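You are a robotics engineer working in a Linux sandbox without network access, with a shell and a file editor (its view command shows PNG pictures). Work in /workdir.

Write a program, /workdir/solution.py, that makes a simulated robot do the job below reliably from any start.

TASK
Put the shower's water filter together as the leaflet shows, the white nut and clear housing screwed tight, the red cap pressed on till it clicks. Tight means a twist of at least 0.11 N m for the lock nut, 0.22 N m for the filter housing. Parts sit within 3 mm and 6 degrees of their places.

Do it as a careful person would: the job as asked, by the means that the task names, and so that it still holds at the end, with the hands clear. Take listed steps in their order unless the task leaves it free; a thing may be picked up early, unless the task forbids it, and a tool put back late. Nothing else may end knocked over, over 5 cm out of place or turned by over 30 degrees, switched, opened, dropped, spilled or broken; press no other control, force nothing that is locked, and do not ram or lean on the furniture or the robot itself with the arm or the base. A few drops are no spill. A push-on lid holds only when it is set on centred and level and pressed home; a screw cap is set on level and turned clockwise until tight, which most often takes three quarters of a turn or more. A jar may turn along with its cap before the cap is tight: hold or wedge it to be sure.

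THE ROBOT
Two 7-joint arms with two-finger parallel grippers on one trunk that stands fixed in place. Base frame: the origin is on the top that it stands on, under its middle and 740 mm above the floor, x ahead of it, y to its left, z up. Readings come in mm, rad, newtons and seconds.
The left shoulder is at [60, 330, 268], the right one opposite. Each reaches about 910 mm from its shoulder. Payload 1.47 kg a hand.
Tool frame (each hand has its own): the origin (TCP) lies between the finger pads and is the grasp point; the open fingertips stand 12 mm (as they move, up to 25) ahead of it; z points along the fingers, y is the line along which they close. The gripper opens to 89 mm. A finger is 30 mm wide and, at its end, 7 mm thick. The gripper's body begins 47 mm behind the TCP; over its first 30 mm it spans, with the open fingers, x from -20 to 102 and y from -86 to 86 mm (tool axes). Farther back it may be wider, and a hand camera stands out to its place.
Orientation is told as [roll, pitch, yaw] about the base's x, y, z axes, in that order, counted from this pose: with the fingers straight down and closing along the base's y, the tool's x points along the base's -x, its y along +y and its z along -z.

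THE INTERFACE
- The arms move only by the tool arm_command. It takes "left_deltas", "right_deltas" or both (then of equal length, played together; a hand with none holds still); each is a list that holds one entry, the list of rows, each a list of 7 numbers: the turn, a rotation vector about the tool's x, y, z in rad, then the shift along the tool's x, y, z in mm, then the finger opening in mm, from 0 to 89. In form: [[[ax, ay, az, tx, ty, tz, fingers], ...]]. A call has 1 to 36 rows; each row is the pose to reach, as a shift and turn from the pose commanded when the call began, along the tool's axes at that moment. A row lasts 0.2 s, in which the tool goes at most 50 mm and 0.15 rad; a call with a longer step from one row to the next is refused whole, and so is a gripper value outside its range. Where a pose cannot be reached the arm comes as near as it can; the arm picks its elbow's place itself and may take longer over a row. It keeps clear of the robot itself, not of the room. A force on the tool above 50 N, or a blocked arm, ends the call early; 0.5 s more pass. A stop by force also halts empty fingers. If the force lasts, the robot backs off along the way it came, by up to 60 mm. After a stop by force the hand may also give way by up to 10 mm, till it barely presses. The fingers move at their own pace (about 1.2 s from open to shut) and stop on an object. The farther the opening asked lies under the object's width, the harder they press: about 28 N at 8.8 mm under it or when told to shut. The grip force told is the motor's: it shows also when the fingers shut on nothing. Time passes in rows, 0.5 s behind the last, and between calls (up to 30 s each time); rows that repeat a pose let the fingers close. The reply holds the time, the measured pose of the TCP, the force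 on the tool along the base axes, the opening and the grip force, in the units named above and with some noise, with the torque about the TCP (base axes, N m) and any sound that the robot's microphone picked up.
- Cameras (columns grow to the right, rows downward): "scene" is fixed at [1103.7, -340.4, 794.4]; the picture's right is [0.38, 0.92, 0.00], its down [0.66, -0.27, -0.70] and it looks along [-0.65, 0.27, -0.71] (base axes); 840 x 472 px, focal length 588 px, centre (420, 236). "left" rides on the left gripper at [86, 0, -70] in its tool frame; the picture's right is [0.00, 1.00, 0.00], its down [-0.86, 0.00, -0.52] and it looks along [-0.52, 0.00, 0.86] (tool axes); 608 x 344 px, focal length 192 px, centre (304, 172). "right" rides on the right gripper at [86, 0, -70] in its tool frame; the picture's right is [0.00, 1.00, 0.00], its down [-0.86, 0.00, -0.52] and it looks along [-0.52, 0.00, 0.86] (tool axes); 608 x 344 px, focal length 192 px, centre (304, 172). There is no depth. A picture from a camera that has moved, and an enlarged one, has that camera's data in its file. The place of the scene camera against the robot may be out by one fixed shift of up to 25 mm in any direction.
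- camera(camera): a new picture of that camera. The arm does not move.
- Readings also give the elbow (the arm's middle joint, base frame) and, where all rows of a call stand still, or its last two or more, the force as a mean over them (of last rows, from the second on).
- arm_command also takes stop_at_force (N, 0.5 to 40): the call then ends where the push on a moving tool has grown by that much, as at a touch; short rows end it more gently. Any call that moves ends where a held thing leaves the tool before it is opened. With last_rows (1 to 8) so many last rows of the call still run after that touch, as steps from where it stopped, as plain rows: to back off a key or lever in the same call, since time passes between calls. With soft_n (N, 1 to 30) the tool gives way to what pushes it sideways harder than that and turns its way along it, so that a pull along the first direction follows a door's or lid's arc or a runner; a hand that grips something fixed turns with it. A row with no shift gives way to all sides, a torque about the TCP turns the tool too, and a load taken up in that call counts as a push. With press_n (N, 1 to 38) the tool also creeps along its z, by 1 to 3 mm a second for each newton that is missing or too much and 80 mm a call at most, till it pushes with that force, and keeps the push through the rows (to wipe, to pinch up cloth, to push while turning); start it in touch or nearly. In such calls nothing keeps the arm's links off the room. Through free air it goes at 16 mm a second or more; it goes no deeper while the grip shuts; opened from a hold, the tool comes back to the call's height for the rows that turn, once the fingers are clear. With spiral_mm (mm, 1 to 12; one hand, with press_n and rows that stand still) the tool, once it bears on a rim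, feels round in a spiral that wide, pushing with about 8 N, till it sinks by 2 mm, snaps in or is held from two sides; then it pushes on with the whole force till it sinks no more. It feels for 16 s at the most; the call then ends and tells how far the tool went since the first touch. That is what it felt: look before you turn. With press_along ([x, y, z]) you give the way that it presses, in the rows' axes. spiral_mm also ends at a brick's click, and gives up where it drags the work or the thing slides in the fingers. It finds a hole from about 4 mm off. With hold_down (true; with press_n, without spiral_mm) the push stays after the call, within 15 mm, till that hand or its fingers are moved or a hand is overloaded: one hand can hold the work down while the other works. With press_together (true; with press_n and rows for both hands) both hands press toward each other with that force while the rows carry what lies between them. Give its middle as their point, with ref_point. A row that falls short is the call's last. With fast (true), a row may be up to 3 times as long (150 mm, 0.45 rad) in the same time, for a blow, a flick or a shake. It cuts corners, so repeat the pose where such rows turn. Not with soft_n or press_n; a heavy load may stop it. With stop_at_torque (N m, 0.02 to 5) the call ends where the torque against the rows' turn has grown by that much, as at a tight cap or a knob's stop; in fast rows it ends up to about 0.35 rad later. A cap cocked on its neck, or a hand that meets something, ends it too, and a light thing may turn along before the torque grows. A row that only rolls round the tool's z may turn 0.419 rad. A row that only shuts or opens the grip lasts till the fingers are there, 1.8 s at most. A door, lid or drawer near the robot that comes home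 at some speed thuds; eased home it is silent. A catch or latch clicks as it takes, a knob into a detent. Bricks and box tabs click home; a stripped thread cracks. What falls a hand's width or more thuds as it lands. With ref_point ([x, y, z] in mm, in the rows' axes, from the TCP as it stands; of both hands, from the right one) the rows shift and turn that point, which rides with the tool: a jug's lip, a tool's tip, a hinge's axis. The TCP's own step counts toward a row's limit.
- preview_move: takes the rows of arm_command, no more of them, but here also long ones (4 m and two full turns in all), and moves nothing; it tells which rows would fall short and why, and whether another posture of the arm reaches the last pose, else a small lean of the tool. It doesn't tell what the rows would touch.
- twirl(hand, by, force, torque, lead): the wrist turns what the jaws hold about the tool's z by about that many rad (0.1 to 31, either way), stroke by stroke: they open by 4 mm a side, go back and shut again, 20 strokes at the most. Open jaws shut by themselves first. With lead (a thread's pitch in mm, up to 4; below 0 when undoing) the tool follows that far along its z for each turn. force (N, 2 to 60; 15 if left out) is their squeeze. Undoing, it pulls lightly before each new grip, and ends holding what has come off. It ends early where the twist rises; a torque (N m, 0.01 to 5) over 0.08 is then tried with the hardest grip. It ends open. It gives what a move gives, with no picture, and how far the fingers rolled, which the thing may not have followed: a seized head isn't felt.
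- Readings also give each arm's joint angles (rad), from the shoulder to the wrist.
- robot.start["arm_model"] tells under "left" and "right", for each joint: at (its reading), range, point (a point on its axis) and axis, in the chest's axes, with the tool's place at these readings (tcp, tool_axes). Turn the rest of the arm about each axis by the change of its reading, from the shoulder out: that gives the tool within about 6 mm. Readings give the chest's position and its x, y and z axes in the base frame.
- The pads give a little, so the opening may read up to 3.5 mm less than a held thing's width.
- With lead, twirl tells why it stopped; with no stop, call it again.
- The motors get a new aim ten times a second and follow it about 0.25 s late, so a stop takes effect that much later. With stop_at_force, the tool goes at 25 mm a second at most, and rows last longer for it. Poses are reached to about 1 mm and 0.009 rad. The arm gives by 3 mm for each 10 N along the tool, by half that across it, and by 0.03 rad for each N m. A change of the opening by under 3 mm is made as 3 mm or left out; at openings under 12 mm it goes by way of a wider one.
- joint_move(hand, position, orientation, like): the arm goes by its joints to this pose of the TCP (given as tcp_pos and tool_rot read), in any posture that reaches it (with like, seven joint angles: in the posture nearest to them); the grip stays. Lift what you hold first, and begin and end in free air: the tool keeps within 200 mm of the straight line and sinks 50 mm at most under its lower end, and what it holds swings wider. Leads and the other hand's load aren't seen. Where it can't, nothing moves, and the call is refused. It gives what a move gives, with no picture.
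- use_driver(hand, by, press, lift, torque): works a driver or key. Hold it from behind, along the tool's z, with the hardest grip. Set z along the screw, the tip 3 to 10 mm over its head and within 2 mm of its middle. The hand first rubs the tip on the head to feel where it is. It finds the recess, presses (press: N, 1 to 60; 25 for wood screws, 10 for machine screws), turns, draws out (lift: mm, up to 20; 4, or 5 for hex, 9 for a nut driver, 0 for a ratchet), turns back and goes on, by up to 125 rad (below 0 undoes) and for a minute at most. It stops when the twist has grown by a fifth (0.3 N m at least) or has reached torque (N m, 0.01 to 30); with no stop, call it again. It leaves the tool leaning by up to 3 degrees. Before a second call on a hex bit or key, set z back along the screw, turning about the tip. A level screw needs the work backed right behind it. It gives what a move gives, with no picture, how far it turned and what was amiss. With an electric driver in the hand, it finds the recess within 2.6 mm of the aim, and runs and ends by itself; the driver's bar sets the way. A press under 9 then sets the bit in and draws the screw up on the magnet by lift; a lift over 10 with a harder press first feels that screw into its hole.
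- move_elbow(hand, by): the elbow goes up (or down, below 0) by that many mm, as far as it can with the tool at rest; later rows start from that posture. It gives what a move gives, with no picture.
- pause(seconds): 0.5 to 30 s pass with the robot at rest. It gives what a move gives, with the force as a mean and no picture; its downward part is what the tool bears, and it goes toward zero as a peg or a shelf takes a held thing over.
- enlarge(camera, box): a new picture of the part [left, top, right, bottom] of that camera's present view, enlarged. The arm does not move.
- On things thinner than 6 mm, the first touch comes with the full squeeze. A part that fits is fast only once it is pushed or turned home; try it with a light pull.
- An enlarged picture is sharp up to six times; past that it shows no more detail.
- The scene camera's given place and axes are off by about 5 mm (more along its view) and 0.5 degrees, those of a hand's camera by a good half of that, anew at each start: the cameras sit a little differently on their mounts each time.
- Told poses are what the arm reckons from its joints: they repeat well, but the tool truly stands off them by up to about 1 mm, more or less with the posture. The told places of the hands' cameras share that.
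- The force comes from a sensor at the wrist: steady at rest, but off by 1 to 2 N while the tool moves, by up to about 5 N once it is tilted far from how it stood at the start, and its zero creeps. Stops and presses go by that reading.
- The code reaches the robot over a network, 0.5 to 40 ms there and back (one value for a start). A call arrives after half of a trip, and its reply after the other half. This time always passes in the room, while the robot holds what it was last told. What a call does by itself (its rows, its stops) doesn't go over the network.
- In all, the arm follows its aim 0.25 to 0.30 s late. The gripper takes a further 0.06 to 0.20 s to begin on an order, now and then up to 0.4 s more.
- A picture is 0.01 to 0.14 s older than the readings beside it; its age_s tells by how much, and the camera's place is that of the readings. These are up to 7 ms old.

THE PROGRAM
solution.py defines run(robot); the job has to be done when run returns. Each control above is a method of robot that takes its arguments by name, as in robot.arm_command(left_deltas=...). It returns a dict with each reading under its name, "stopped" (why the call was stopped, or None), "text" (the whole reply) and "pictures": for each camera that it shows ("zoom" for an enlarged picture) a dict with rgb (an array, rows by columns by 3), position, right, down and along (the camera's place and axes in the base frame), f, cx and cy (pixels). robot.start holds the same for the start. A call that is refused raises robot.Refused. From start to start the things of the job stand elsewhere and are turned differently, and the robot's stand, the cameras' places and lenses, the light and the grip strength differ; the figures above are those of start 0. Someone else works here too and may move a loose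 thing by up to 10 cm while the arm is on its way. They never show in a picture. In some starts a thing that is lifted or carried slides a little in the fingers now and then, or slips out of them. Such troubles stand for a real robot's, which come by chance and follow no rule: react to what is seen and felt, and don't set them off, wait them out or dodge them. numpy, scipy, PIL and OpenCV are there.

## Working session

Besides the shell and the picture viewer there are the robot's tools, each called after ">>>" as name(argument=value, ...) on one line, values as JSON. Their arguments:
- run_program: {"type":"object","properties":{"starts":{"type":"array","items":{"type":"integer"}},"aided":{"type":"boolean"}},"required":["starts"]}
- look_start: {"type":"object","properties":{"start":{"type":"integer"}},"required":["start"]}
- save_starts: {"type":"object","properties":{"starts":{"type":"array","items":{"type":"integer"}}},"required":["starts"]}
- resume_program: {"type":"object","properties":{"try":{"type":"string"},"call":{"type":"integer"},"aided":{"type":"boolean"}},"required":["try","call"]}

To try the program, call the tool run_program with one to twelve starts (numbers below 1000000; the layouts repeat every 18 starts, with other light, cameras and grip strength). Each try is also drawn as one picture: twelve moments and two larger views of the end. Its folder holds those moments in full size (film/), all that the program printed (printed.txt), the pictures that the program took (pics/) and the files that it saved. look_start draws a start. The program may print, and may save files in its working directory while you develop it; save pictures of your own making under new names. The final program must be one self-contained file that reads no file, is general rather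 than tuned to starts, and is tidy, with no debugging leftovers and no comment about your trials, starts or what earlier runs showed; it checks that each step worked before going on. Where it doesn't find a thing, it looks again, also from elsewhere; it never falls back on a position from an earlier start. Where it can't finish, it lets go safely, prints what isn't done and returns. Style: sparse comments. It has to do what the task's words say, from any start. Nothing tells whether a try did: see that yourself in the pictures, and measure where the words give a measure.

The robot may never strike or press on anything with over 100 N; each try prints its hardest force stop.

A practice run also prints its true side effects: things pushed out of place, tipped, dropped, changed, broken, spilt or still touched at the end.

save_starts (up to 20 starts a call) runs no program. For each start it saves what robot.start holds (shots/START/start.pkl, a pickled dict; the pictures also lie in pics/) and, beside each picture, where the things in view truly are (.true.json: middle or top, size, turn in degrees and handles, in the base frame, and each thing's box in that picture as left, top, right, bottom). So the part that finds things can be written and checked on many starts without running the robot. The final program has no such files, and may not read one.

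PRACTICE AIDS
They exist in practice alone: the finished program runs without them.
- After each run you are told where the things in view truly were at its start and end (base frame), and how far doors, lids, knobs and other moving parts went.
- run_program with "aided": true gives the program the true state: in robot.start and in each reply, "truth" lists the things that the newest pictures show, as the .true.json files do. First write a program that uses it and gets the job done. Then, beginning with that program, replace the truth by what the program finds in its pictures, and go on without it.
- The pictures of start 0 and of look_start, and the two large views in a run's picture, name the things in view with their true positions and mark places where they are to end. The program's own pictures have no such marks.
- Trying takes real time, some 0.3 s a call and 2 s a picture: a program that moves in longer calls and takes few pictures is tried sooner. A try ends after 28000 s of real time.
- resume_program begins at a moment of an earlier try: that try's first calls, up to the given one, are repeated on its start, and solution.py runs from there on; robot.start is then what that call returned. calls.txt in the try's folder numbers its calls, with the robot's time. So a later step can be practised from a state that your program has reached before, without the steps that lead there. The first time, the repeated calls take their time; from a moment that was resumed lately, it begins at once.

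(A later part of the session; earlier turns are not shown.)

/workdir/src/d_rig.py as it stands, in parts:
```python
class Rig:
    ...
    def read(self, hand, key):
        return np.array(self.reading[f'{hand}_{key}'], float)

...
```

>>> run_program(starts=[3,2,12,1], aided=true)

```text
start 3: the program ran to its end; ended at 489 s after 347 calls; force stops 0; side effects: none; picture: runs/021_start3/film.png
truly, at the start (base frame, mm): water filter base middle [460.0, -146.0, 69.0], turned 72.0 degrees; sealing ring middle [660.0, -216.0, 14.0], turned 90.0 degrees; steel strainer middle [325.0, -140.0, 9.0], turned 90.0 degrees; gold cartridge middle [199.0, -300.0, 10.0], turned -11.0 degrees; orange cartridge middle [250.0, -140.0, 14.0], turned 90.0 degrees; black cartridge middle [325.0, -220.0, 14.0], turned 90.0 degrees; sediment pad middle [118.0, -75.0, 5.0], turned 72.0 degrees; lock nut middle [635.0, -135.0, 12.0], turned 90.0 degrees; filter housing middle [772.0, -160.0, 73.0], turned 90.0 degrees; dust cap middle [698.0, -135.0, 12.0], turned 90.0 degrees; small red t-shirt middle [296.0, 146.0, 11.0], its own corners (two of the hem, then the upper outer ends) [[269.0, 255.0, 12.0], [343.0, 255.0, 8.0], [362.0, 176.0, 9.0], [231.0, 174.0, 11.0]], the middle of its top edge [291.0, 258.0, 8.0], 27% lying open; filter leaflet middle [650.0, 124.0, 133.0], turned 12.0 degrees; filter layer tray middle [250.0, -180.0, 7.0], turned 0.0 degrees
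truly, at the end (base frame, mm): water filter base middle [456.0, -135.0, 69.0], turned 2.0 degrees; sealing ring middle [456.0, -134.0, 27.0], turned 15.0 degrees; steel strainer middle [457.0, -135.0, 47.0], turned 21.0 degrees; gold cartridge middle [457.0, -135.0, 62.0], turned -90.0 degrees; orange cartridge middle [457.0, -134.0, 82.0], turned 14.0 degrees; black cartridge middle [457.0, -134.0, 102.0], turned 13.0 degrees; sediment pad middle [457.0, -134.0, 117.0], turned -24.0 degrees; lock nut middle [456.0, -135.0, 130.0], turned 12.0 degrees; filter housing middle [456.0, -135.0, 99.0], turned -121.0 degrees; dust cap middle [456.0, -135.0, 163.0], turned 87.0 degrees
Trying again: the lock nut was not gripped well.
The filter is put together.
t 489.0 real 1100 cpu 22

start 2: the program ran to its end; ended at 548 s after 370 calls; force stops 0; side effects: none; picture: runs/021_start2/film.png
truly, at the start (base frame, mm): water filter base middle [460.0, -3.0, 69.0], turned -50.0 degrees; sealing ring middle [551.0, 208.0, 14.0], turned 176.0 degrees; steel strainer middle [490.0, -125.0, 9.0], turned 180.0 degrees; gold cartridge middle [570.0, -216.0, 14.0], turned -9.0 degrees; orange cartridge middle [490.0, -200.0, 14.0], turned 180.0 degrees; black cartridge middle [570.0, -125.0, 14.0], turned 180.0 degrees; sediment pad middle [636.0, -292.0, 5.0], turned 132.0 degrees; lock nut middle [469.0, 189.0, 12.0], turned 176.0 degrees; filter housing middle [503.0, 324.0, 73.0], turned 176.0 degrees; dust cap middle [473.0, 252.0, 12.0], turned 176.0 degrees; filter leaflet middle [246.0, 164.0, 133.0], turned 92.0 degrees; filter housing tray middle [519.0, 260.0, 7.0], turned 86.0 degrees; filter layer tray middle [530.0, -200.0, 7.0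], turned 90.0 degrees; small red t-shirt middle [204.0, -154.0, 11.0], its own corners (two of the hem, then the upper outer ends) [[95.0, -181.0, 12.0], [95.0, -107.0, 8.0], [174.0, -88.0, 9.0], [176.0, -219.0, 11.0]], the middle of its top edge [92.0, -159.0, 8.0], 27% lying open
truly, at the end (base frame, mm): water filter base middle [442.0, 5.0, 69.0], turned -129.0 degrees; sealing ring middle [442.0, 6.0, 27.0], turned 84.0 degrees; steel strainer middle [443.0, 5.0, 47.0], turned 97.0 degrees; gold cartridge middle [443.0, 5.0, 62.0], turned -94.0 degrees; orange cartridge middle [442.0, 5.0, 82.0], turned 95.0 degrees; black cartridge middle [442.0, 5.0, 102.0], turned 94.0 degrees; sediment pad middle [441.0, 5.0, 117.0], turned 136.0 degrees; lock nut middle [442.0, 5.0, 130.0], turned 76.0 degrees; filter housing middle [442.0, 5.0, 99.0], turned -23.0 degrees; dust cap middle [442.0, 5.0, 163.0], turned 177.0 degrees
The filter is put together.
t 547.5 real 1223 cpu 22

start 12: the program ran to its end; ended at 468 s after 351 calls; force stops 0; side effects: none; picture: runs/021_start12/film.png
truly, at the start (base frame, mm): water filter base middle [519.0, 157.0, 69.0], turned -169.0 degrees; sealing ring middle [566.0, 310.0, 14.0], turned 180.0 degrees; steel strainer middle [490.0, -25.0, 9.0], turned -180.0 degrees; gold cartridge middle [586.0, -103.0, 14.0], turned -55.0 degrees; orange cartridge middle [490.0, -100.0, 14.0], turned -180.0 degrees; black cartridge middle [570.0, -25.0, 14.0], turned -180.0 degrees; sediment pad middle [422.0, -209.0, 5.0], turned 8.0 degrees; lock nut middle [485.0, 285.0, 12.0], turned 180.0 degrees; filter housing middle [510.0, 422.0, 73.0], turned 180.0 degrees; dust cap middle [485.0, 348.0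, 12.0], turned 180.0 degrees; filter leaflet middle [259.0, 278.0, 133.0], turned 80.0 degrees; filter housing tray middle [530.0, 360.0, 7.0], turned 90.0 degrees; filter layer tray middle [530.0, -100.0, 7.0], turned 90.0 degrees; small red t-shirt middle [204.0, -54.0, 11.0], its own corners (two of the hem, then the upper outer ends) [[95.0, -81.0, 12.0], [95.0, -7.0, 8.0], [174.0, 12.0, 9.0], [176.0, -119.0, 11.0]], the middle of its top edge [92.0, -59.0, 8.0], 27% lying open
truly, at the end (base frame, mm): water filter base middle [527.0, 153.0, 69.0], turned 151.0 degrees; sealing ring middle [527.0, 154.0, 27.0], turned 172.0 degrees; steel strainer middle [526.0, 153.0, 47.0], turned 145.0 degrees; gold cartridge middle [526.0, 153.0, 62.0], turned -71.0 degrees; orange cartridge middle [527.0, 153.0, 82.0], turned 139.0 degrees; black cartridge middle [527.0, 153.0, 102.0], turned 146.0 degrees; sediment pad middle [527.0, 153.0, 117.0], turned -37.0 degrees; lock nut middle [527.0, 153.0, 130.0], turned 123.0 degrees; filter housing middle [510.0, 422.0, 73.0], turned -180.0 degrees; dust cap middle [485.0, 348.0, 12.0], turned -180.0 degrees; filter leaflet middle [259.0, 278.0, 133.0], turned 80.0 degrees
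Trying again: the black cartridge would not go on.
Stopped: the lock nut does not get tight. Not done: lock nut, filter housing, dust cap
t 467.5 real 1119 cpu 25

start 1: the program ran to its end; ended at 391 s after 265 calls; force stops 0; side effects: none; picture: runs/021_start1/film.png
truly, at the start (base frame, mm): water filter base middle [484.0, -107.0, 69.0], turned -71.0 degrees; sealing ring middle [636.0, -204.0, 14.0], turned 83.0 degrees; steel strainer middle [325.0, -140.0, 9.0], turned 90.0 degrees; gold cartridge middle [193.0, -237.0, 14.0], turned 101.0 degrees; orange cartridge middle [250.0, -140.0, 14.0], turned 90.0 degrees; black cartridge middle [325.0, -220.0, 14.0], turned 90.0 degrees; sediment pad middle [108.0, -216.0, 5.0], turned 89.0 degrees; lock nut middle [621.0, -121.0, 12.0], turned 83.0 degrees; filter housing middle [754.0, -162.0, 73.0], turned 83.0 degrees; dust cap middle [683.0, -128.0, 12.0], turned 83.0 degrees; filter layer tray middle [250.0, -180.0, 7.0], turned 0.0 degrees; filter leaflet middle [737.0, 139.0, 133.0], turned -9.0 degrees; small red t-shirt middle [296.0, 146.0, 11.0], its own corners (two of the hem, then the upper outer ends) [[269.0, 255.0, 12.0], [343.0, 255.0, 8.0], [362.0, 176.0, 9.0], [231.0, 174.0, 11.0]], the middle of its top edge [291.0, 258.0, 8.0], 27% lying open; filter housing tray middle [690.0, -175.0, 7.0], turned -7.0 degrees
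truly, at the end (base frame, mm): water filter base middle [486.0, -108.0, 69.0], turned -163.0 degrees; sealing ring middle [486.0, -108.0, 27.0], turned 0.0 degrees; steel strainer middle [486.0, -108.0, 47.0], turned -7.0 degrees; gold cartridge middle [486.0, -108.0, 62.0], turned 147.0 degrees; orange cartridge middle [485.0, -108.0, 82.0], turned -9.0 degrees; black cartridge middle [485.0, -108.0, 102.0], turned -11.0 degrees; sediment pad middle [486.0, -108.0, 117.0], turned -76.0 degrees; lock nut middle [486.0, -108.0, 130.0], turned -25.0 degrees; filter housing middle [754.0, -162.0, 73.0], turned 83.0 degrees; dust cap middle [683.0, -128.0, 12.0], turned 83.0 degrees
Stopped: the lock nut does not get tight. Not done: lock nut, filter housing, dust cap
t 390.6 real 883 cpu 18
```

```bash
cd /workdir; ls runs/021_start3 runs/021_start3/pics | head -30; head -150 runs/021_start3/log.txt | cut -c1-220
```

```text
runs/021_start3:
V.pkl
calls.txt
film
film.png
log.txt
pics
printed.txt
solution.py

runs/021_start3/pics:
000_left.json
000_left.png
000_right.json
000_right.png
000_scene.json
000_scene.png
002_scene.json
002_scene.png
003_zoom.json
003_zoom.png
004_zoom.json
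004_zoom.png
006_zoom.json
006_zoom.png
010_zoom.json
010_zoom.png
013_zoom.json
013_zoom.png
016_zoom.json
   3.5 #1   . arm l 14  [279.300,530.600,389.600] F [0.000,-0.100,-0.300] M 0.010 w 88.900 j [1.02, -1.26, -0.65, 2.0, -0.77, 2.16, -2.85]  
   3.5 #1 survey
   3.5 #2    . pic 1 {camera:scene} 
   3.5 #2  leaflet -> [[650.0, 138.0],0.240,1.345]
   3.5 #2  find -> {lock nut:[[640.8, -121.8],0.515], orange ca:[[254.4, -131.6],0.457], black car:[[330.0, -211.4],0.425], sealing r:[[666.0, -204.4],0.406], gold cart:[[211.0, -295.4],0.366], steel str:[[330.0, -131.6]
   3.5 #3    . pic 2 {camera:scene, box:[134,142,453,321]} 
   3.5 #3  find -> {black car:[[330.0, -212.0],0.619], orange ca:[[253.0, -131.0],0.597], sediment :[[127.0, -69.0],0.561], gold cart:[[210.0, -296.0],0.558], steel str:[[329.0, -131.0],0.439], water fil:[[462.0, -135.0]
   3.5 #4    . pic 3 {camera:scene, box:[266,227,702,472]} 
   3.5 #4  find -> {lock nut:[[641.0, -122.0],0.635], dust cap:[[705.0, -122.0],0.499], sealing r:[[666.0, -205.0],0.458], filter ho:[[778.0, -146.0],0.260]}
   3.5 #5    . pic 4 {camera:scene, box:[190,199,558,406]} 
   3.5 #5  find -> {lock nut:[[641.5, -122.5],0.654], black car:[[329.5, -211.5],0.583], steel str:[[328.5, -130.5],0.425], sealing r:[[662.5, -200.5],0.199], water fil:[[463.5, -135.5],0.195]}
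   3.5 #5 fit sealing ring
   3.5 #5  pick sealing ring
   3.5 #5   approach sealing ring
   3.5 #5    pickings -> [St(2.7,r,0.53,-1),St(2.9,r,0.71,1),St(2.9,r,1.76,1),St(3.0,r,1.93,1)..67]
   3.5 #5    calibrate right
   3.5 #5     stand_by right
   3.5 #5      park left
  15.1 #7        . arm r 13  [533.800,-135.300,203.600] F [-0.100,-0.100,0.300] M -0.010 w 88.900 j [2.95, -1.1, -1.98, 0.91, -0.5, 2.13, -2.39]  
  15.1 #7      travel -> True
  15.1 #7      first_reached -> St(1.0,r,-3.14,0)
  15.1 #7      glance right [463.5, -135.5] water filter base
  15.1 #8         . pic 5 {camera:right, box:[133,71,476,265]} 
  15.1 #8         truth water filter base [460.000,-146.000,69.000] [0.000,137.000] tilt 0
  15.1 #8       find -> {black car:[[323.5, -219.5],0.474], steel str:[[323.5, -139.5],0.355], water fil:[[456.5, -144.5],0.253]}
  15.1 #8      <- glance True
  15.1 #8     <- stand_by [456.5, -144.5]
  16.5 #10       . arm r 1  [526.500,-145.500,205.400] F [0.000,0.300,0.100] M 0.020 w 88.900 j [2.88, -1.07, -1.95, 1.01, -0.49, 2.1, -2.38]  
  16.5 #10     travel -> True
  16.5 #11       . pic 6 {camera:right, box:[221,117,388,211]} 
  16.5 #11       truth water filter base [460.000,-146.000,69.000] [0.000,137.000] tilt 0
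  16.5 #11     fit [456.5, -144.5] [[33.700,5],[28.400,23],[23.600,41.600],[5.300,137]] 8 -> [[457.4, -144.9],0.394]
  16.5 #11     fit [457.4, -144.9] [[5.300,137]] 2.400 -> [[457.7, -145.3],0.654]
  16.5 #11     fit [457.4, -144.9] [[33.700,5]] 2.400 -> [[457.0, -143.7],0.479]
  18.2 #13       . arm r 5  [474.300,-136.400,205.200] F [0.200,-0.200,-0.100] M -0.020 w 88.900 j [2.87, -0.99, -1.89, 1.25, -0.58, 2.12, -2.6]  
  18.2 #13     travel -> True
  18.2 #14       . pic 7 {camera:right, box:[216,156,389,254]} 
  18.2 #14       truth water filter base [460.000,-146.000,69.000] [0.000,137.000] tilt 0
  18.2 #14     fit [456.5, -144.5] [[33.700,5],[28.400,23],[23.600,41.600],[5.300,137]] 8 -> [[456.8, -145.3],0.410]
  18.2 #14     fit [456.8, -145.3] [[5.300,137]] 2.400 -> [[457.2, -145.5],0.600]
  18.2 #14     fit [456.8, -145.3] [[33.700,5]] 2.400 -> [[456.3, -144.0],0.566]
  18.2 #15       . preview right hand would fall short: row 1 (row 1: joint 1 at its end (1 is at the shoulder); short by 8.0 mm and 0.035 rad; another posture of the arm reaches the last pose)
  18.2 #16       . preview right hand would fall short: row 1, 2, 3 (row 1: joint 1 at its end (1 is at the shoulder); short by 23.0 mm and 0.0 rad; another posture of the arm reaches the last pose
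  18.2 #16     travel -> False
  20.6 #18       . arm r 8  [528.500,-218.000,205.000] F [-0.400,0.600,0.100] M 0.040 w 88.900 j [2.49, -0.96, -1.92, 1.33, -0.33, 1.85, -2.18]  
  20.6 #18     travel -> True
  20.6 #19       . pic 8 {camera:right, box:[252,98,417,191]} 
  20.6 #19       truth water filter base [460.000,-146.000,69.000] [0.000,137.000] tilt 0
  20.6 #19     fit [456.5, -144.5] [[33.700,5],[28.400,23],[23.600,41.600],[5.300,137]] 8 -> [[457.1, -144.0],0.414]
  20.6 #19     fit [457.1, -144.0] [[5.300,137]] 2.400 -> [[457.2, -144.6],0.684]
  20.6 #19     fit [457.1, -144.0] [[33.700,5]] 2.400 -> [[457.0, -143.2],0.507]
  20.6 #19    park left
  25.0 #21      . arm r 18  [637.200,-253.000,205.700] F [-0.100,0.200,0.300] M -0.010 w 88.900 j [2.09, -0.27, -1.95, 2.26, 0.36, 0.16, -0.83]  
  25.0 #21    travel -> True
  25.0 #21    first_reached -> St(2.7,r,0.53,-1)
  25.0 #21    glance right [666.0, -205.0] sealing ring
  25.0 #22       . pic 9 {camera:right, box:[113,86,458,281]} 
  25.0 #22       truth sealing ring [660.000,-216.000,14.000] [11.000,17.000] tilt 0
  25.0 #22     find -> {lock nut:[[633.0, -134.0],0.611], dust cap:[[696.0, -135.0],0.420], sealing r:[[657.0, -214.0],0.306]}
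  25.0 #22    <- glance True
  25.0 #22    pickings -> [St(1.1,r,0.53,-1),St(1.1,r,0.36,-1),St(1.2,r,0.53,1),St(1.4,r,0.71,1)..50]
  25.0 #22    park left
  27.2 #24      . arm r 1  [666.400,-239.100,204.800] F [0.200,0.300,-0.300] M -0.010 w 15.500 j [2.33, -0.34, -2.17, 2.15, 0.23, 0.16, -0.71]  
  27.2 #24    travel -> True
  27.2 #24    first_reached -> St(1.1,r,0.53,-1)
  27.2 #24   <- approach St(1.1,r,0.53,-1)
  28.7 #25     . arm r 5  [666.100,-239.500,68.400] F [0.100,0.300,0.200] M -0.010 w 15.500 j [2.58, -0.65, -2.44, 2.18, 0.1, -0.17, -0.73]  
  28.7 #26     . pic 10 {camera:right, box:[182,173,359,273]} 
  28.7 #26     truth sealing ring [660.000,-216.000,14.000] [11.000,17.000] tilt 0
  28.7 #26   fit [657.0, -214.0] [[24.100,7],[28.700,7]] 8 -> [[656.7, -212.9],0.381]
  28.7 #26   fit [657.0, -214.0] [[24.100,14],[28.700,14]] 8 -> [[658.4, -215.9],0.556]
  29.6 #27     . arm r 1  [667.600,-241.000,52.300] F [-0.300,-0.100,0.200] M 0.010 w 15.500 j [2.6, -0.7, -2.46, 2.17, 0.09, -0.2, -0.74]  
  30.9 #28     . arm r 4 {stop_at_f:3} [668.300,-241.500,39.400] F [0.200,0.300,-0.100] M -0.020 w 15.500 j [2.61, -0.73, -2.48, 2.16, 0.08, -0.22, -0.75]  
  32.1 #29     . arm r 1  [668.300,-241.600,39.300] F [0.100,0.200,0.500] M 0.000 w 4.300 j [2.6, -0.74, -2.46, 2.16, 0.08, -0.23, -0.76]  
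  32.1 #29  place sealing ring
  32.1 #29   carry sealing ring
  32.1 #29    park left
  35.4 #31      . arm r 13  [391.300,-212.700,175.400] F [0.000,0.000,0.000] M 0.000 w 4.300 j [0.49, -0.7, -0.19, 3.12, 0.19, 0.03, -0.39]  
  35.4 #31    travel -> True
  35.4 #31    first_reached -> St(0.4,r,0.50,-1)
  35.4 #31    measure_axis
  35.4 #32       . pic 11 {camera:right, box:[195,90,363,185]} 
  35.4 #32       truth water filter base [460.000,-146.000,69.000] [0.000,137.000] tilt 0
  35.4 #32     fit [458.91, -145.31] [[33.700,5],[28.400,23],[23.600,41.600],[5.300,137]] 10 -> [[459.01, -145.81],0.423]
  35.4 #32     fit [459.01, -145.81] [[5.300,137]] 1.600 -> [[459.11, -145.91],0.646]
  35.4 #32    <- measure_axis [459.11, -145.91]
  35.4 #32   <- carry [[459.11, -145.91],0.498]
  35.4 #32   measure_hold sealing ring
  35.4 #33      . pic 12 {camera:right, box:[157,169,369,290]} 
  35.4 #33      truth sealing ring [384.000,-186.000,150.000] [144.000,156.000] tilt 4
  35.4 #33    fit [382.25, -187.55, 147.05] [[24.100,152.048],[28.700,152.048]] 9 -> [[383.15, -186.25],0.551]
  35.4 #33   lower sealing ring [459.11, -145.91] 0.498
  36.9 #34      . arm r 3  [467.400,-172.200,171.800] F [0.200,0.200,0.200] M 0.000 w 4.300 j [0.83, -0.29, -0.45, 2.84, 0.22, -0.13, -0.38]  
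  41.3 #35      . arm r 19 {stop_at_f:3} [467.200,-172.500,81.300] F [0.200,0.300,0.500] M -0.020 w 4.300 j [2.44, -0.29, -2.07, 2.85, 0.2, -0.56, -0.44]  
  42.6 #36      . arm r 4 {stop_at_f:3} [466.900,-172.100,75.600] F [0.100,0.000,0.100] M 0.010 w 4.300 j [2.45, -0.33, -2.09, 2.84, 0.19, -0.57, -0.47]  
  43.5 #37      . arm r 1 {stop_at_f:3} [467.100,-173.000,72.100] F [-0.100,0.500,0.800] M -0.030 w 4.300 j [2.49, -0.34, -2.12, 2.84, 0.23, -0.58, -0.49]  
  45.1 #38      . arm r 5 {stop_at_f:3} [467.100,-172.600,69.400] F [0.500,0.100,1.000] M 0.000 w 4.300 j [2.51, -0.36, -2.14, 2.83, 0.24, -0.6, -0.51] stopped in row 5 (right hand): the force on the tool changed by as m
  45.1 #38   <- lower True
  46.3 #39     . arm r 1  [467.300,-172.400,69.800] F [0.800,-0.300,1.400] M -0.010 w 13.700 j [2.51, -0.35, -2.14, 2.83, 0.24, -0.6, -0.51]  
  48.2 #40     . arm r 5  [467.100,-173.300,204.900] F [0.300,0.300,-0.500] M -0.010 w 14.000 j [0.65, -0.39, -0.31, 2.82, 0.03, 0.0, -0.21]  
  48.2 #40  sits sealing ring
  49.4 #42     . arm r 3  [415.000,-170.600,204.400] F [0.400,0.200,0.300] M 0.010 w 59.800 j [0.52, -0.59, -0.13, 2.98, 0.0, 0.06, -0.11]  
  49.4 #42   travel -> True
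  49.4 #43     . pic 13 {camera:right, box:[253,155,353,211]} 
  49.4 #43     truth water filter base [459.000,-145.000,69.000] [0.000,137.000] tilt 0
  49.4 #43     truth sealing ring [459.000,-145.000,27.000] [24.000,30.000] tilt 0
  49.4 #43   fit [459.11, -145.91] [[24.100,27],[28.700,27]] 6 -> [[456.41, -145.91],0.553]
  49.4 #43   has_colour -> True
  49.4 #43  <- sits True
  49.4 #43 fit steel strainer
  49.4 #43  pick steel strainer
  49.4 #43   approach steel strainer
  49.4 #43    pickings -> [St(2.3,r,1.76,0),St(2.3,r,1.58,0),St(2.5,r,1.41,0),St(2.6,r,1.93,0)..52]
  49.4 #43    park left
  52.7 #45      . arm r 11  [332.600,-187.500,206.300] F [0.000,0.700,0.500] M 0.020 w 88.900 j [1.13, -0.98, -1.04, 2.72, -0.12, 0.96, -1.37]  
  52.7 #45    travel -> True
  52.7 #45    first_reached -> St(2.3,r,1.76,0)
  52.7 #45    glance right [323.5, -139.5] steel strainer
  52.7 #46       . pic 14 {camera:right, box:[132,86,476,281]} 
  52.7 #46     find -> {orange ca:[[248.5, -139.5],0.578], steel str:[[323.5, -140.5],0.524], black car:[[323.5, -220.5],0.386], water fil:[[458.5, -144.5],0.191]}
  52.7 #46    <- glance True
  52.7 #46    pickings -> [St(2.4,r,1.76,0),St(2.5,r,1.58,0),St(2.6,r,1.41,0),St(2.8,r,1.93,0)..28]
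  52.7 #46    park left
  54.8 #48      . arm r 1  [324.900,-144.100,204.400] F [0.300,0.400,0.200] M 0.040 w 53.600 j [1.23, -0.95, -1.01, 2.76, -0.1, 0.83, -1.3]  
  54.8 #48    travel -> True
  54.8 #48    first_reached -> St(2.4,r,1.76,0)
  54.8 #48   <- approach St(2.4,r,1.76,0)
  56.4 #49     . arm r 5  [324.600,-145.300,65.300] F [0.000,0.100,0.400] M 0.000 w 53.600 j [1.6, -0.74, -1.58, 2.87, -0.12, 0.37, -1.58]  
  56.4 #50     . pic 15 {camera:right, box:[231,183,375,264]} 
  56.4 #50     truth steel strainer [325.000,-140.000,9.000] [4.000,14.000] tilt 0
  56.4 #50   fit [323.5, -140.5] [[6.400,14],[19.450,14],[21.050,14]] 8 -> [[324.0, -139.8],0.832]
  57.3 #51     . arm r 1  [324.400,-144.900,48.400] F [0.000,0.400,-0.100] M 0.010 w 53.600 j [1.69, -0.73, -1.69, 2.86, -0.12, 0.32, -1.62]  
  58.7 #52     . arm r 4 {stop_at_f:3} [325.000,-143.100,33.900] F [0.200,0.400,0.000] M 0.040 w 53.600 j [1.78, -0.74, -1.78, 2.85, -0.13, 0.27, -1.64]  
  60.6 #53     . arm r 1  [325.000,-143.300,33.900] F [0.100,0.800,0.700] M 0.030 w 42.500 j [1.78, -0.74, -1.78, 2.85, -0.13, 0.27, -1.64]  
  60.6 #53  place steel strainer
  60.6 #53   carry steel strainer
  60.6 #53    park left
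  63.4 #55      . arm r 11  [475.400,-218.800,176.400] F [0.000,0.200,0.300] M 0.010 w 42.500 j [1.67, -0.8, -1.57, 2.25, -0.12, 0.97, -1.59]  
  63.4 #55    travel -> True
  63.4 #55    first_reached -> St(0.6,r,1.80,0)
  63.4 #55    measure_axis
  63.4 #56       . pic 16 {camera:right, box:[219,105,388,200]} 
  63.4 #56       truth water filter base [459.000,-145.000,69.000] [0.000,137.000] tilt 0
  63.4 #56     fit [458.5, -144.5] [[33.700,5],[28.400,23],[23.600,41.600],[5.300,137]] 10 -> [[457.8, -144.0],0.546]
  63.4 #56     fit [457.8, -144.0] [[5.300,137]] 1.600 -> [[458.1, -143.9],0.741]
  63.4 #56    <- measure_axis [458.1, -143.9]
  63.4 #56   <- carry [[458.1, -143.9],1.798]
  63.4 #56   measure_hold steel strainer
  63.4 #57      . pic 17 {camera:right, box:[216,181,391,280]} 
  63.4 #57      truth steel strainer [475.000,-215.000,152.000] [146.000,157.000] tilt 0
```

```bash
cd /workdir; for s in 3 2 12 1; do echo == $s; grep -E "<- (stroke|tighten|touch_top)|screw|!!|mount" runs/021_start$s/log.txt | awk '{printf "%s ", $0=="" ? "" : substr($0, index($0,$3))} END {print ""}' | sed 's/<- //g; s/stroke /s/g; s/  */ /g'; done; grep -A45 " screw lock" runs/021_start1/log.txt | cut -c1-200
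```

```text
== 3
!! pick Retry('the lock nut was not gripped well') screw lock nut s0.010 s0.010 s0.020 s0.020 s0.010 s0.000 s0.030 s0.030 s0.110 tighten 0.130 s0.060 tighten 0.180 touch_top 138.500 screw filter housing s0.030 s0.030 s0.040 s0.040 s0.140 tighten 0.300 s0.080 tighten 0.340 touch_top 168.500 touch_top 172.700 mount {right:[-0.23, 1.34, -1.04, 2.12, -3.83, 14.27]} 
== 2
screw lock nut s0.020 s0.020 s0.000 s0.020 s0.010 s0.020 s0.020 s-0.010 s0.030 s0.120 tighten 0.090 s0.020 s0.050 s0.080 tighten 0.150 s0.080 tighten 0.200 touch_top 138.100 screw filter housing s0.030 s0.040 s0.020 s0.030 s0.100 tighten 0.270 s0.120 tighten 0.320 touch_top 168.000 touch_top 172.500 mount {right:[3.4, 1.05, -1.44, -0.42, -7.82, 1.88]} 
== 12
!! place Retry('the black cartridge would not go on') screw lock nut s0.010 s0.010 s0.020 s0.000 s0.020 s0.010 s0.020 s0.020 s0.040 s0.070 tighten 0.100 s0.020 s0.030 s0.050 s0.080 tighten 0.130 s0.020 s0.020 !! screw Failed('the lock nut does not get tight') !! fit Failed('the lock nut does not get tight') mount {left:[1.32, 0.49, -4.28, -3.1, 1.83, 1.53], right:[1.57, 0.66, 1.79, -5.61, 1.69, 1.86]} 
== 1
screw lock nut s0.030 s0.020 s0.010 s0.020 s-0.010 s0.000 s0.000 s0.020 s0.060 s0.050 s0.070 tighten 0.110 s0.080 tighten 0.130 s0.060 s0.120 tighten 0.130 s0.040 s0.050 !! screw Failed('the lock nut does not get tight') !! fit Failed('the lock nut does not get tight') mount {right:[2.36, 0.59, -1.19, -1.02, -1.81, -2.59]} 
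 216.4 #206  screw lock nut
 219.2 #208     . arm r 11  [484.600,-107.900,215.200] F [0.100,-0.100,-0.300] M 0.000 w 40.300 j [0.99, 0.05, -0.52, 2.03, 0.03, 1.07, -0.02]  
 219.2 #208   travel -> True
 223.5 #209     . arm r 19  [484.200,-107.400,214.700] F [0.200,-0.400,-0.200] M 0.000 w 40.300 j [0.86, 0.05, -0.38, 2.02, 0.03, 1.07, -2.35]  
 224.3 #210     . arm r 1  [484.200,-108.100,188.000] F [0.300,-0.200,0.000] M -0.010 w 40.300 j [0.85, 0.08, -0.38, 2.08, 0.03, 0.99, -2.36]  
 226.2 #211     . arm r 7 {stop_at_f:4} [484.800,-107.900,153.600] F [0.000,-0.400,-0.100] M 0.010 w 40.300 j [0.94, 0.13, -0.48, 2.12, 0.09, 0.9, -2.39]  
 226.2 #211   stroke thr [484.46, -107.7, 153.0, 2.81, 0.0]
 229.9 #212      . arm r 14  [485.600,-106.500,151.500] F [0.300,0.100,4.700] M 0.030 w 28.300 j [1.34, 0.19, -0.89, 2.12, 0.19, 0.9, 2.23]  
 233.7 #213      . arm r 14  [484.800,-107.300,153.400] F [-0.100,-0.500,-0.100] M 0.000 w 39.900 j [0.95, 0.14, -0.48, 2.12, 0.09, 0.9, -2.4]  
 233.7 #213   <- stroke 0.030
 233.7 #213   stroke thr [484.46, -107.7, 153.0, 2.81, 0.0]
 237.7 #214      . arm r 14  [485.700,-107.700,151.900] F [-1.300,-1.000,5.800] M 0.020 w 28.300 j [1.37, 0.2, -0.92, 2.12, 0.2, 0.9, 2.22]  
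 241.4 #215      . arm r 14  [484.600,-107.600,153.200] F [0.000,-0.500,-0.100] M 0.000 w 40.300 j [0.88, 0.13, -0.4, 2.13, 0.07, 0.9, -2.38]  
 241.4 #215   <- stroke 0.020
 241.4 #215   stroke thr [484.46, -107.7, 153.0, 2.81, 0.0]
 245.3 #216      . arm r 14  [485.400,-107.500,151.400] F [0.800,-0.500,3.100] M 0.020 w 28.300 j [1.4, 0.2, -0.95, 2.12, 0.22, 0.9, 2.2]  
 249.1 #217      . arm r 14  [484.200,-107.100,153.300] F [0.300,-0.300,-0.100] M 0.010 w 39.900 j [0.88, 0.13, -0.41, 2.12, 0.07, 0.9, -2.38]  
 249.1 #217   <- stroke 0.010
 249.1 #217   stroke thr [484.46, -107.7, 153.0, 2.81, 0.0]
 253.0 #218      . arm r 14  [485.900,-106.900,151.600] F [1.400,0.200,3.000] M 0.020 w 28.800 j [1.38, 0.2, -0.93, 2.13, 0.21, 0.9, 2.22]  
 256.7 #219      . arm r 14  [484.500,-106.900,152.900] F [0.200,-0.300,0.000] M 0.000 w 39.700 j [0.94, 0.13, -0.47, 2.13, 0.08, 0.9, -2.4]  
 256.7 #219   <- stroke 0.020
 256.7 #219   stroke thr [484.46, -107.7, 153.0, 2.81, 0.0]
 260.5 #220      . arm r 14  [485.900,-106.700,151.300] F [-0.400,-0.200,3.400] M -0.010 w 27.900 j [1.42, 0.22, -0.98, 2.12, 0.24, 0.91, 2.19]  
 264.2 #221      . arm r 14  [484.600,-108.100,152.600] F [-0.100,-0.400,-0.200] M 0.000 w 40.300 j [0.9, 0.13, -0.43, 2.13, 0.07, 0.9, -2.39]  
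 264.2 #221   <- stroke -0.010
 264.2 #221   stroke thr [484.46, -107.7, 153.0, 2.81, 0.0]
 267.9 #222      . arm r 14  [485.500,-107.100,151.800] F [-0.800,-1.400,6.100] M 0.010 w 28.800 j [1.44, 0.21, -0.99, 2.13, 0.23, 0.9, 2.2]  
 271.7 #223      . arm r 14  [484.800,-107.300,153.200] F [0.000,0.000,-0.100] M 0.010 w 39.900 j [0.9, 0.13, -0.43, 2.12, 0.07, 0.9, -2.39]  
 271.7 #223   <- stroke 0.000
 271.7 #223   stroke thr [484.46, -107.7, 153.0, 2.81, 0.0]
 275.4 #224      . arm r 14  [485.400,-107.000,151.200] F [-1.700,-1.200,4.800] M 0.010 w 27.900 j [1.43, 0.22, -0.98, 2.12, 0.24, 0.91, 2.19]  
 279.1 #225      . arm r 14  [484.200,-107.200,153.400] F [0.100,-0.600,-0.200] M 0.010 w 39.900 j [0.98, 0.14, -0.51, 2.12, 0.09, 0.9, -2.4]  
 279.1 #225   <- stroke 0.000
 279.1 #225   stroke thr [484.46, -107.7, 153.0, 2.81, 0.0]
 283.1 #226      . arm r 14  [484.900,-107.100,151.100] F [-1.300,-0.400,4.800] M 0.020 w 28.800 j [1.46, 0.22, -1.02, 2.12, 0.25, 0.91, 2.18]  
 286.6 #227      . arm r 14  [484.600,-107.700,152.900] F [0.100,-0.400,-0.300] M 0.000 w 39.900 j [0.99, 0.14, -0.52, 2.13, 0.09, 0.9, -2.4]  
 286.6 #227   <- stroke 0.020
 286.6 #227   stroke thr [484.46, -107.7, 153.0, 2.81, 0.0]
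 290.5 #228      . arm r 14  [485.900,-107.000,152.600] F [-0.600,-0.900,5.400] M 0.060 w 27.500 j [1.47, 0.24, -1.03, 2.11, 0.26, 0.92, 2.18]  
 294.2 #229      . arm r 14  [484.500,-107.900,153.600] F [0.100,-0.400,0.200] M 0.000 w 39.900 j [1.0, 0.13, -0.53, 2.13, 0.09, 0.9, -2.41]  
 294.2 #229   <- stroke 0.060
 294.2 #229   stroke thr [484.46, -107.7, 153.0, 2.81, 0.0]
 298.2 #230      . arm r 14  [485.200,-106.600,152.500] F [-0.200,0.100,5.600] M 0.050 w 28.800 j [1.47, 0.23, -1.02, 2.12, 0.25, 0.91, 2.18]  
 301.9 #231      . arm r 14  [484.500,-107.400,152.600] F [0.000,-0.500,-0.400] M 0.000 w 39.900 j [0.94, 0.13, -0.47, 2.13, 0.09, 0.89, -2.4]  
 301.9 #231   <- stroke 0.050
```

```bash
cd /workdir; for s in 1 12 2 3; do echo == $s; grep -A5 " tighten thr" runs/021_start$s/log.txt | grep -v "tighten thr" | sed -E 's/ j \[[^]]*\]//; s/ +/ /g; s/00\b//g' | cut -c1-170 | awk 'NR%6!=4'; done
```

```text
== 1
 310.7 #234 . arm r 1 [484.6,-107.0,152.7] F [0.5,0.2,0.3] M 0.010 w 28.8 
 311.8 #235 . arm r 3 {press_n:13} [485.7,-106.4,152.7] F [-4.9,-2.0,14.2] M -0.020 w 28.8 
 317.6 #236 . arm r 16 {press_n:13, stop_at_t:0.250} [488.6,-106.1,149.9] F [0.5,-1.0,12.4] M 0.120 w 27.5 
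 321.0 #238 . arm r 8 [484.3,-107.8,151.9] F [0.2,-0.4,-0.2] M 0.0 w 39.9 
--
 330.0 #241 . arm r 1 [484.3,-107.7,153.2] F [0.2,1.0,1.8] M 0.0 w 28.8 
 331.2 #242 . arm r 3 {press_n:13} [485.9,-105.4,151.9] F [0.5,2.5,10.5] M 0.0 w 28.3 
 337.3 #243 . arm r 16 {press_n:13, stop_at_t:0.250} [486.9,-106.7,151.0] F [0.2,-0.2,12.7] M 0.140 w 28.3 
 340.6 #245 . arm r 8 [484.7,-107.0,152.6] F [0.0,-0.2,-0.2] M 0.0 w 39.7 
--
 357.7 #251 . arm r 1 [484.9,-107.5,153.2] F [0.1,0.2,0.0] M 0.010 w 27.5 
 358.9 #252 . arm r 3 {press_n:13} [485.5,-107.0,152.9] F [-4.5,-1.7,14.0] M -0.030 w 27.5 
 363.8 #253 . arm r 16 {press_n:13, stop_at_t:0.250} [488.2,-107.0,152.8] F [-1.1,-2.0,13.6] M 0.130 w 27.5 
 367.3 #255 . arm r 8 [484.2,-107.5,153.1] F [-0.1,-0.4,-0.1] M 0.0 w 39.9 
== 12
 389.1 #321 . arm r 1 [526.5,154.5,153.5] F [-0.6,0.5,-0.1] M 0.010 w 28.7 
 390.2 #322 . arm r 3 {press_n:13} [526.7,155.6,152.7] F [-2.9,-2.4,12.6] M -0.030 w 28.7 
 396.4 #323 . arm r 16 {press_n:13, stop_at_t:0.250} [528.3,155.9,147.9] F [-0.3,-0.4,12.3] M 0.130 w 27.6 
 399.9 #325 . arm r 8 [525.6,153.7,149.3] F [-0.5,0.0,-0.6] M 0.0 w 39.9 
--
 434.1 #337 . arm r 1 [526.5,153.6,152.6] F [-0.5,0.7,-0.2] M 0.0 w 28.0 
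 435.2 #338 . arm r 3 {press_n:13} [526.6,154.7,151.8] F [-2.0,-2.4,12.4] M 0.1 w 28.0 
 439.0 #339 . arm r 16 {press_n:13, stop_at_t:0.250} [527.9,155.5,148.9] F [0.4,1.1,11.3] M 0.150 w 28.3 
 442.5 #341 . arm r 8 [526.0,153.5,150.0] F [-0.5,0.2,-0.5] M 0.0 w 39.5 
== 2
 309.6 #241 . arm r 1 [449.9,-0.6,153.6] F [-0.1,0.9,1.0] M 0.0 w 28.0 
 310.8 #242 . arm r 3 {press_n:13} [450.5,0.5,153.0] F [-3.2,-0.3,13.3] M 0.030 w 27.6 
 316.6 #243 . arm r 16 {press_n:13, stop_at_t:0.250} [452.1,0.5,153.1] F [-0.4,-1.0,13.7] M 0.090 w 27.6 
 320.1 #245 . arm r 8 [449.8,-1.0,152.9] F [-0.2,0.0,0.7] M 0.0 w 40.0 
--
 346.9 #254 . arm r 1 [449.3,-1.1,153.2] F [-0.2,0.7,0.9] M 0.0 w 28.8 
 348.0 #255 . arm r 3 {press_n:13} [450.6,-0.2,153.1] F [-4.6,-2.2,13.5] M -0.020 w 28.8 
 353.4 #256 . arm r 16 {press_n:13, stop_at_t:0.250} [452.6,0.6,150.0] F [0.1,0.1,13.0] M 0.150 w 27.6 
 357.0 #258 . arm r 8 [448.9,-0.5,152.6] F [-0.3,0.3,0.3] M -0.010 w 40.0 
--
 367.1 #262 . arm r 1 [449.5,-1.5,152.4] F [-0.2,-0.6,1.0] M 0.0 w 28.4 
 368.3 #263 . arm r 3 {press_n:13} [451.2,-1.1,152.7] F [-3.7,-2.9,13.5] M 0.0 w 28.4 
 373.6 #264 . arm r 16 {press_n:13, stop_at_t:0.250} [451.9,0.1,150.7] F [-0.3,-1.0,13.5] M 0.2 w 27.6 
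 377.2 #266 . arm r 8 [449.5,-1.1,152.5] F [0.0,0.5,0.7] M -0.010 w 40.0 
--
 467.9 #314 . arm r 1 [445.9,5.6,136.0] F [0.1,1.9,3.1] M 0.0 w 56.8 
 469.1 #315 . arm r 3 {press_n:25} [447.5,7.3,132.8] F [-4.3,-2.1,19.3] M 0.010 w 56.8 
 474.1 #316 . arm r 16 {press_n:25, stop_at_t:0.480} [451.9,7.4,121.4] F [0.6,-3.0,24.7] M 0.290 w 55.6 
 477.7 #318 . arm r 8 [442.0,3.2,125.4] F [-0.2,-0.2,0.7] M 0.0 w 68.4 
--
 488.1 #322 . arm r 1 [446.7,5.1,137.2] F [0.4,1.8,3.1] M -0.010 w 56.8 
 489.3 #323 . arm r 3 {press_n:25} [448.5,5.9,133.5] F [-3.4,-1.7,19.2] M -0.060 w 56.8 
 494.7 #324 . arm r 16 {press_n:25, stop_at_t:0.480} [451.1,7.4,121.4] F [-0.8,-2.3,26.8] M 0.340 w 55.6 
 498.3 #326 . arm r 8 [443.3,2.1,126.6] F [-0.3,0.1,0.4] M 0.0 w 68.4 
== 3
 293.3 #231 . arm r 1 [459.6,-143.8,152.7] F [-0.2,0.9,0.2] M 0.010 w 28.8 
 294.5 #232 . arm r 3 {press_n:13} [461.3,-142.5,152.1] F [-4.6,-0.5,14.8] M -0.010 w 28.8 
 299.9 #233 . arm r 16 {press_n:13, stop_at_t:0.250} [463.5,-142.3,148.2] F [0.0,0.1,13.0] M 0.160 w 27.7 
 303.4 #235 . arm r 8 [457.8,-144.0,150.6] F [-0.4,0.3,0.0] M 0.010 w 40.0 
--
 312.8 #239 . arm r 1 [459.0,-143.8,153.8] F [0.3,2.0,1.6] M 0.010 w 28.8 
 314.0 #240 . arm r 3 {press_n:13} [460.4,-141.6,152.9] F [-1.8,3.4,11.1] M -0.010 w 28.8 
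 319.4 #241 . arm r 16 {press_n:13, stop_at_t:0.250} [461.6,-142.7,149.7] F [-0.2,-0.3,13.3] M 0.170 w 27.7 
 322.9 #243 . arm r 8 [458.4,-143.4,152.5] F [-0.1,0.5,-0.4] M 0.020 w 40.0 
--
 412.4 #291 . arm r 1 [458.0,-138.2,135.1] F [0.9,1.6,-0.1] M 0.010 w 56.9 
 413.6 #292 . arm r 3 {press_n:25} [460.1,-137.6,130.8] F [-3.8,-1.2,15.6] M 0.090 w 56.5 
 418.6 #293 . arm r 16 {press_n:25, stop_at_t:0.480} [464.2,-137.6,121.7] F [-0.4,-2.4,24.9] M 0.320 w 56.9 
 422.1 #295 . arm r 8 [453.6,-139.1,127.1] F [0.0,0.7,0.0] M 0.0 w 68.4 
--
 432.1 #299 . arm r 1 [457.9,-137.7,134.7] F [0.0,0.6,-0.1] M -0.010 w 56.2 
 433.2 #3 . arm r 3 {press_n:25} [460.6,-137.4,131.3] F [-3.8,-3.0,16.9] M -0.010 w 55.4 
 438.6 #301 . arm r 16 {press_n:25, stop_at_t:0.480} [465.1,-136.9,121.8] F [-0.1,-3.2,26.4] M 0.360 w 56.2 
 442.1 #303 . arm r 8 [452.7,-139.8,126.0] F [0.0,0.9,-0.4] M 0.010 w 68.4 
```

```bash
cd /workdir; cat > dev/seg.py <<'E'
import sys,re
f,a=sys.argv[1],sys.argv[2]; n=int(sys.argv[3]) if len(sys.argv)>3 else 60; skip=int(sys.argv[4]) if len(sys.argv)>4 else 0
L=open(f if '/' in f else f'runs/{f}/log.txt').read().split('\n')
i=[k for k,l in enumerate(L) if re.search(a,l)][0]+skip
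for l in L[max(i,0):i+n]:
    if re.search(r'park (left|right)$|travel -> True',l): continue
    l=re.sub(r' j \[[^]]*\]','',l) if 'J' not in sys.argv else l
    l=re.sub(r'(\.\d+?)0+\b',r'\1',l); l=re.sub(r' +',' ',l); l=re.sub(r'^ ?[\d.]+ ','',l); l=l.replace('stopped in row','STOP')
    print(l[:190])
E
python3 dev/seg.py 021_start12 "place black" 75; echo; python3 dev/seg.py 021_start3 "fit lock nut" 32
```

```text
#158 place black cartridge
#158 carry black cartridge
#160 . arm r 11 [466.6,103.9,178.7] F [-0.2,0.2,-0.6] M -0.03 w 40.9 
#160 first_reached -> St(0.1,r,0.76,0)
#160 measure_axis
#161 . pic 37 {camera:right, box:[220,104,388,199]} 
#161 truth water filter base [523.0,156.0,69.0] [0.0,137.0] tilt 0
#161 truth gold cartridge [523.0,156.0,62.0] [52.0,72.0] tilt 0
#161 truth orange cartridge [523.0,156.0,82.0] [72.0,92.0] tilt 0
#161 fit [521.79, 156.44] [[6.4,92],[21.05,92],[33.7,5]] 10 -> [[521.49, 156.84],0.436]
#161 fit [521.49, 156.84] [[5.3,137]] 1.6 -> [[521.39, 156.74],0.655]
#161 <- measure_axis [521.39, 156.74]
#161 <- carry [[521.39, 156.74],0.758]
#161 measure_hold black cartridge
#162 . pic 38 {camera:right, box:[212,178,398,283]} 
#162 truth black cartridge [469.0,105.0,153.0] [139.0,166.0] tilt 7
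#162 fit [469.68, 106.51, 145.3] [[6.4,165.297],[19.45,165.297],[21.05,165.297]] 9 -> [[467.88, 105.51],0.465]
#162 lower black cartridge [521.39, 156.74] 0.758
#163 . arm r 3 [520.2,156.2,175.9] F [0.0,-0.1,-0.6] M 0.0 w 40.9 
#164 . arm r 1 [520.3,154.5,176.1] F [-0.1,-0.2,-0.5] M 0.0 w 40.9 
#165 . arm r 1 [519.8,155.3,175.9] F [-0.1,-0.1,-0.6] M 0.0 w 40.9 
#166 . arm r 1 {stop_at_f:3} [520.2,154.7,173.5] F [0.0,0.0,-0.6] M 0.0 w 40.9 
#167 . arm r 5 {stop_at_f:3} [520.5,155.3,167.4] F [-0.5,-0.6,-0.7] M 0.01 w 40.9 
#168 . arm r 8 {stop_at_f:3} [519.9,155.2,151.2] F [-0.1,0.2,-1.6] M -0.03 w 40.9 STOP 5 (right hand): the force on the tool changed by as much as was asked; the 
#169 . arm r 1 [520.1,154.7,156.4] F [-0.3,-0.3,-0.7] M -0.02 w 40.9 
#170 . arm r 1 [521.1,156.0,155.7] F [-1.0,-0.8,-0.4] M -0.02 w 40.9 
#171 . arm r 6 {stop_at_f:3} [521.1,156.1,154.1] F [-0.2,-0.1,-0.5] M -0.01 w 40.9 STOP 2 (right hand): the force on the tool changed by as much as was asked; the 
#172 . arm r 1 [521.3,156.0,158.2] F [-0.1,-0.1,-0.8] M -0.01 w 40.9 
#173 . arm r 1 [519.9,154.9,158.4] F [0.4,0.5,-0.3] M 0.0 w 40.9 
#174 . arm r 1 [519.4,154.1,158.4] F [0.5,0.7,-0.4] M 0.0 w 40.9 
#175 . arm r 6 {stop_at_f:3} [519.0,153.9,142.8] F [0.4,0.8,-0.6] M -0.02 w 40.9 STOP 5 (right hand): the force on the tool changed by as much as was asked; the 
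#176 . arm r 1 [519.3,153.5,146.6] F [0.4,0.6,-0.5] M -0.01 w 40.9 
#177 . arm r 1 [518.6,155.7,146.3] F [0.3,-0.4,-0.6] M -0.01 w 40.9 
#178 . arm r 1 [519.1,156.5,146.3] F [-0.3,-0.4,-2.2] M -0.02 w 40.9 
#179 . arm r 1 [519.5,156.0,146.5] F [-0.4,0.0,-2.1] M -0.03 w 40.9 
#180 . arm r 4 {stop_at_f:3} [519.8,156.7,146.8] F [0.2,0.2,-0.6] M -0.02 w 40.9 STOP 3 (right hand): the force on the tool changed by as much as was asked; the 
#181 . arm r 1 [519.6,156.4,150.1] F [0.4,0.3,-0.6] M 0.0 w 40.9 
#182 . arm r 1 [520.8,154.3,150.1] F [-0.1,0.7,-0.3] M 0.0 w 40.9 
#183 . arm r 5 {stop_at_f:3} [521.9,154.3,129.0] F [-0.7,0.9,1.0] M -0.02 w 40.9 
#184 . arm r 6 {stop_at_f:3} [521.9,154.6,128.6] F [0.1,0.3,1.0] M 0.0 w 40.9 STOP 4 (right hand): the force on the tool changed by as much as was asked; the 
#185 . arm r 1 [521.0,153.8,132.9] F [0.2,0.7,-0.2] M -0.02 w 40.9 
#186 . arm r 3 [521.0,154.6,179.0] F [-0.3,-0.1,-1.0] M -0.02 w 40.9 
#186 <- lower False
#186 carry black cartridge
#188 . arm r 5 [467.8,105.8,179.5] F [-0.2,0.0,-0.4] M -0.02 w 40.9 
#188 first_reached -> St(0.1,r,0.76,0)
#188 measure_axis
#189 . pic 39 {camera:right, box:[221,107,388,201]} 
#189 truth water filter base [524.0,156.0,69.0] [0.0,137.0] tilt 0
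#189 truth gold cartridge [524.0,155.0,62.0] [52.0,72.0] tilt 0
#189 truth orange cartridge [525.0,155.0,82.0] [72.0,92.0] tilt 0
#189 fit [521.39, 156.74] [[6.4,92],[21.05,92],[33.7,5]] 10 -> [[523.99, 155.44],0.431]
#189 fit [523.99, 155.44] [[5.3,137]] 1.6 -> [[523.59, 155.94],0.679]
#189 <- measure_axis [523.59, 155.94]
#189 <- carry [[523.59, 155.94],0.758]
#189 measure_hold black cartridge
#190 . pic 40 {camera:right, box:[211,181,397,286]} 
#190 truth black cartridge [470.0,108.0,154.0] [142.0,167.0] tilt 4
#190 fit [469.09, 107.45, 146.1] [[6.4,166.099],[19.45,166.099],[21.05,166.099]] 9 -> [[468.79, 107.65],0.502]
#190 lower black cartridge [523.59, 155.94] 0.758
#191 . arm r 3 [522.3,154.4,176.4] F [0.0,-0.2,-0.7] M 0.01 w 40.9 
#192 . arm r 1 [522.7,153.7,176.4] F [-0.4,0.0,-0.6] M -0.03 w 40.9 
#193 . arm r 1 {stop_at_f:3} [522.3,154.1,173.3] F [-0.5,0.0,-0.6] M -0.03 w 40.9 
#194 . arm r 4 {stop_at_f:3} [522.8,154.3,167.1] F [-0.6,-0.3,-0.7] M 0.01 w 40.9 
#195 . arm r 8 {stop_at_f:3} [522.5,154.1,128.8] F [-0.6,-0.4,0.1] M 0.0 w 40.9 
#196 . arm r 5 {stop_at_f:3} [522.4,154.0,128.7] F [-0.1,-0.1,0.3] M 0.0 w 40.9 STOP 3 (right hand): the force on the tool changed by as much as was asked; the 
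#197 . arm r 1 [522.4,154.0,132.8] F [-0.1,0.1,-0.5] M -0.01 w 40.9 
#198 . arm r 1 [523.1,154.7,132.1] F [-1.0,-0.4,-0.7] M -0.02 w 40.9 
#199 . arm r 1 [524.4,154.8,133.2] F [-0.4,0.2,-0.8] M -0.03 w 40.9 
#200 . arm r 1 [524.0,155.6,133.3] F [0.0,0.1,-0.7] M -0.01 w 40.9 
#201 . arm r 1 {stop_at_f:3} [523.4,155.0,128.9] F [0.4,0.7,-0.3] M -0.04 w 40.9 

#170 fit lock nut
#170 pick lock nut
#170 approach lock nut
#170 pickings -> [St(1.8,r,1.58,0),St(1.9,r,1.41,0),St(1.9,r,1.23,0),St(2.1,r,1.06,0)..38]
#172 . arm r 9 [633.5,-183.6,205.8] F [-0.1,0.3,0.0] M 0.01 w 88.9 
#172 first_reached -> St(1.8,r,1.58,0)
#172 glance right [633.0, -134.0] lock nut
#173 . pic 39 {camera:right, box:[131,85,476,280]} 
#173 truth lock nut [635.0,-135.0,12.0] [4.0,20.0] tilt 0
#173 find -> {lock nut:[[633.0, -135.0],0.621], dust cap:[[696.0, -136.0],0.424], filter ho:[[772.0, -161.0],0.158]}
#173 <- glance True
#173 pickings -> [St(1.4,r,1.58,0),St(1.5,r,1.76,0),St(1.6,r,1.41,0),St(1.7,r,1.23,0)..25]
#175 . arm r 1 [633.2,-139.9,205.3] F [-0.3,0.6,-0.5] M -0.02 w 42.5 
#175 first_reached -> St(1.4,r,1.58,0)
#175 <- approach St(1.4,r,1.58,0)
#176 . arm r 5 [632.7,-139.9,72.3] F [0.2,0.6,-0.1] M 0.02 w 42.5 
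#177 . pic 40 {camera:right, box:[247,191,361,256]} 
#177 truth lock nut [635.0,-135.0,12.0] [4.0,20.0] tilt 0
#177 fit [633.0, -135.0] [[6.1,20],[14,20]] 8 -> [[633.6, -135.1],0.666]
#178 . arm r 1 [634.5,-140.0,53.8] F [-0.3,0.5,-0.6] M -0.01 w 42.5 
#179 . arm r 4 {stop_at_f:3} [634.2,-140.6,38.4] F [-0.1,0.3,0.2] M -0.01 w 42.5 
#180 . arm r 1 [634.2,-140.4,38.3] F [-0.1,0.3,0.2] M 0.0 w 0.0 
#180 !! pick Retry('the lock nut was not gripped well')
#180 put_back
#181 . arm r 1 [634.2,-140.5,38.3] F [0.0,0.3,0.1] M 0.0 w 11.9 
#182 . arm r 5 [632.9,-140.4,205.5] F [0.1,0.4,-0.7] M 0.02 w 11.9 
#182 pick lock nut
#182 approach lock nut
```

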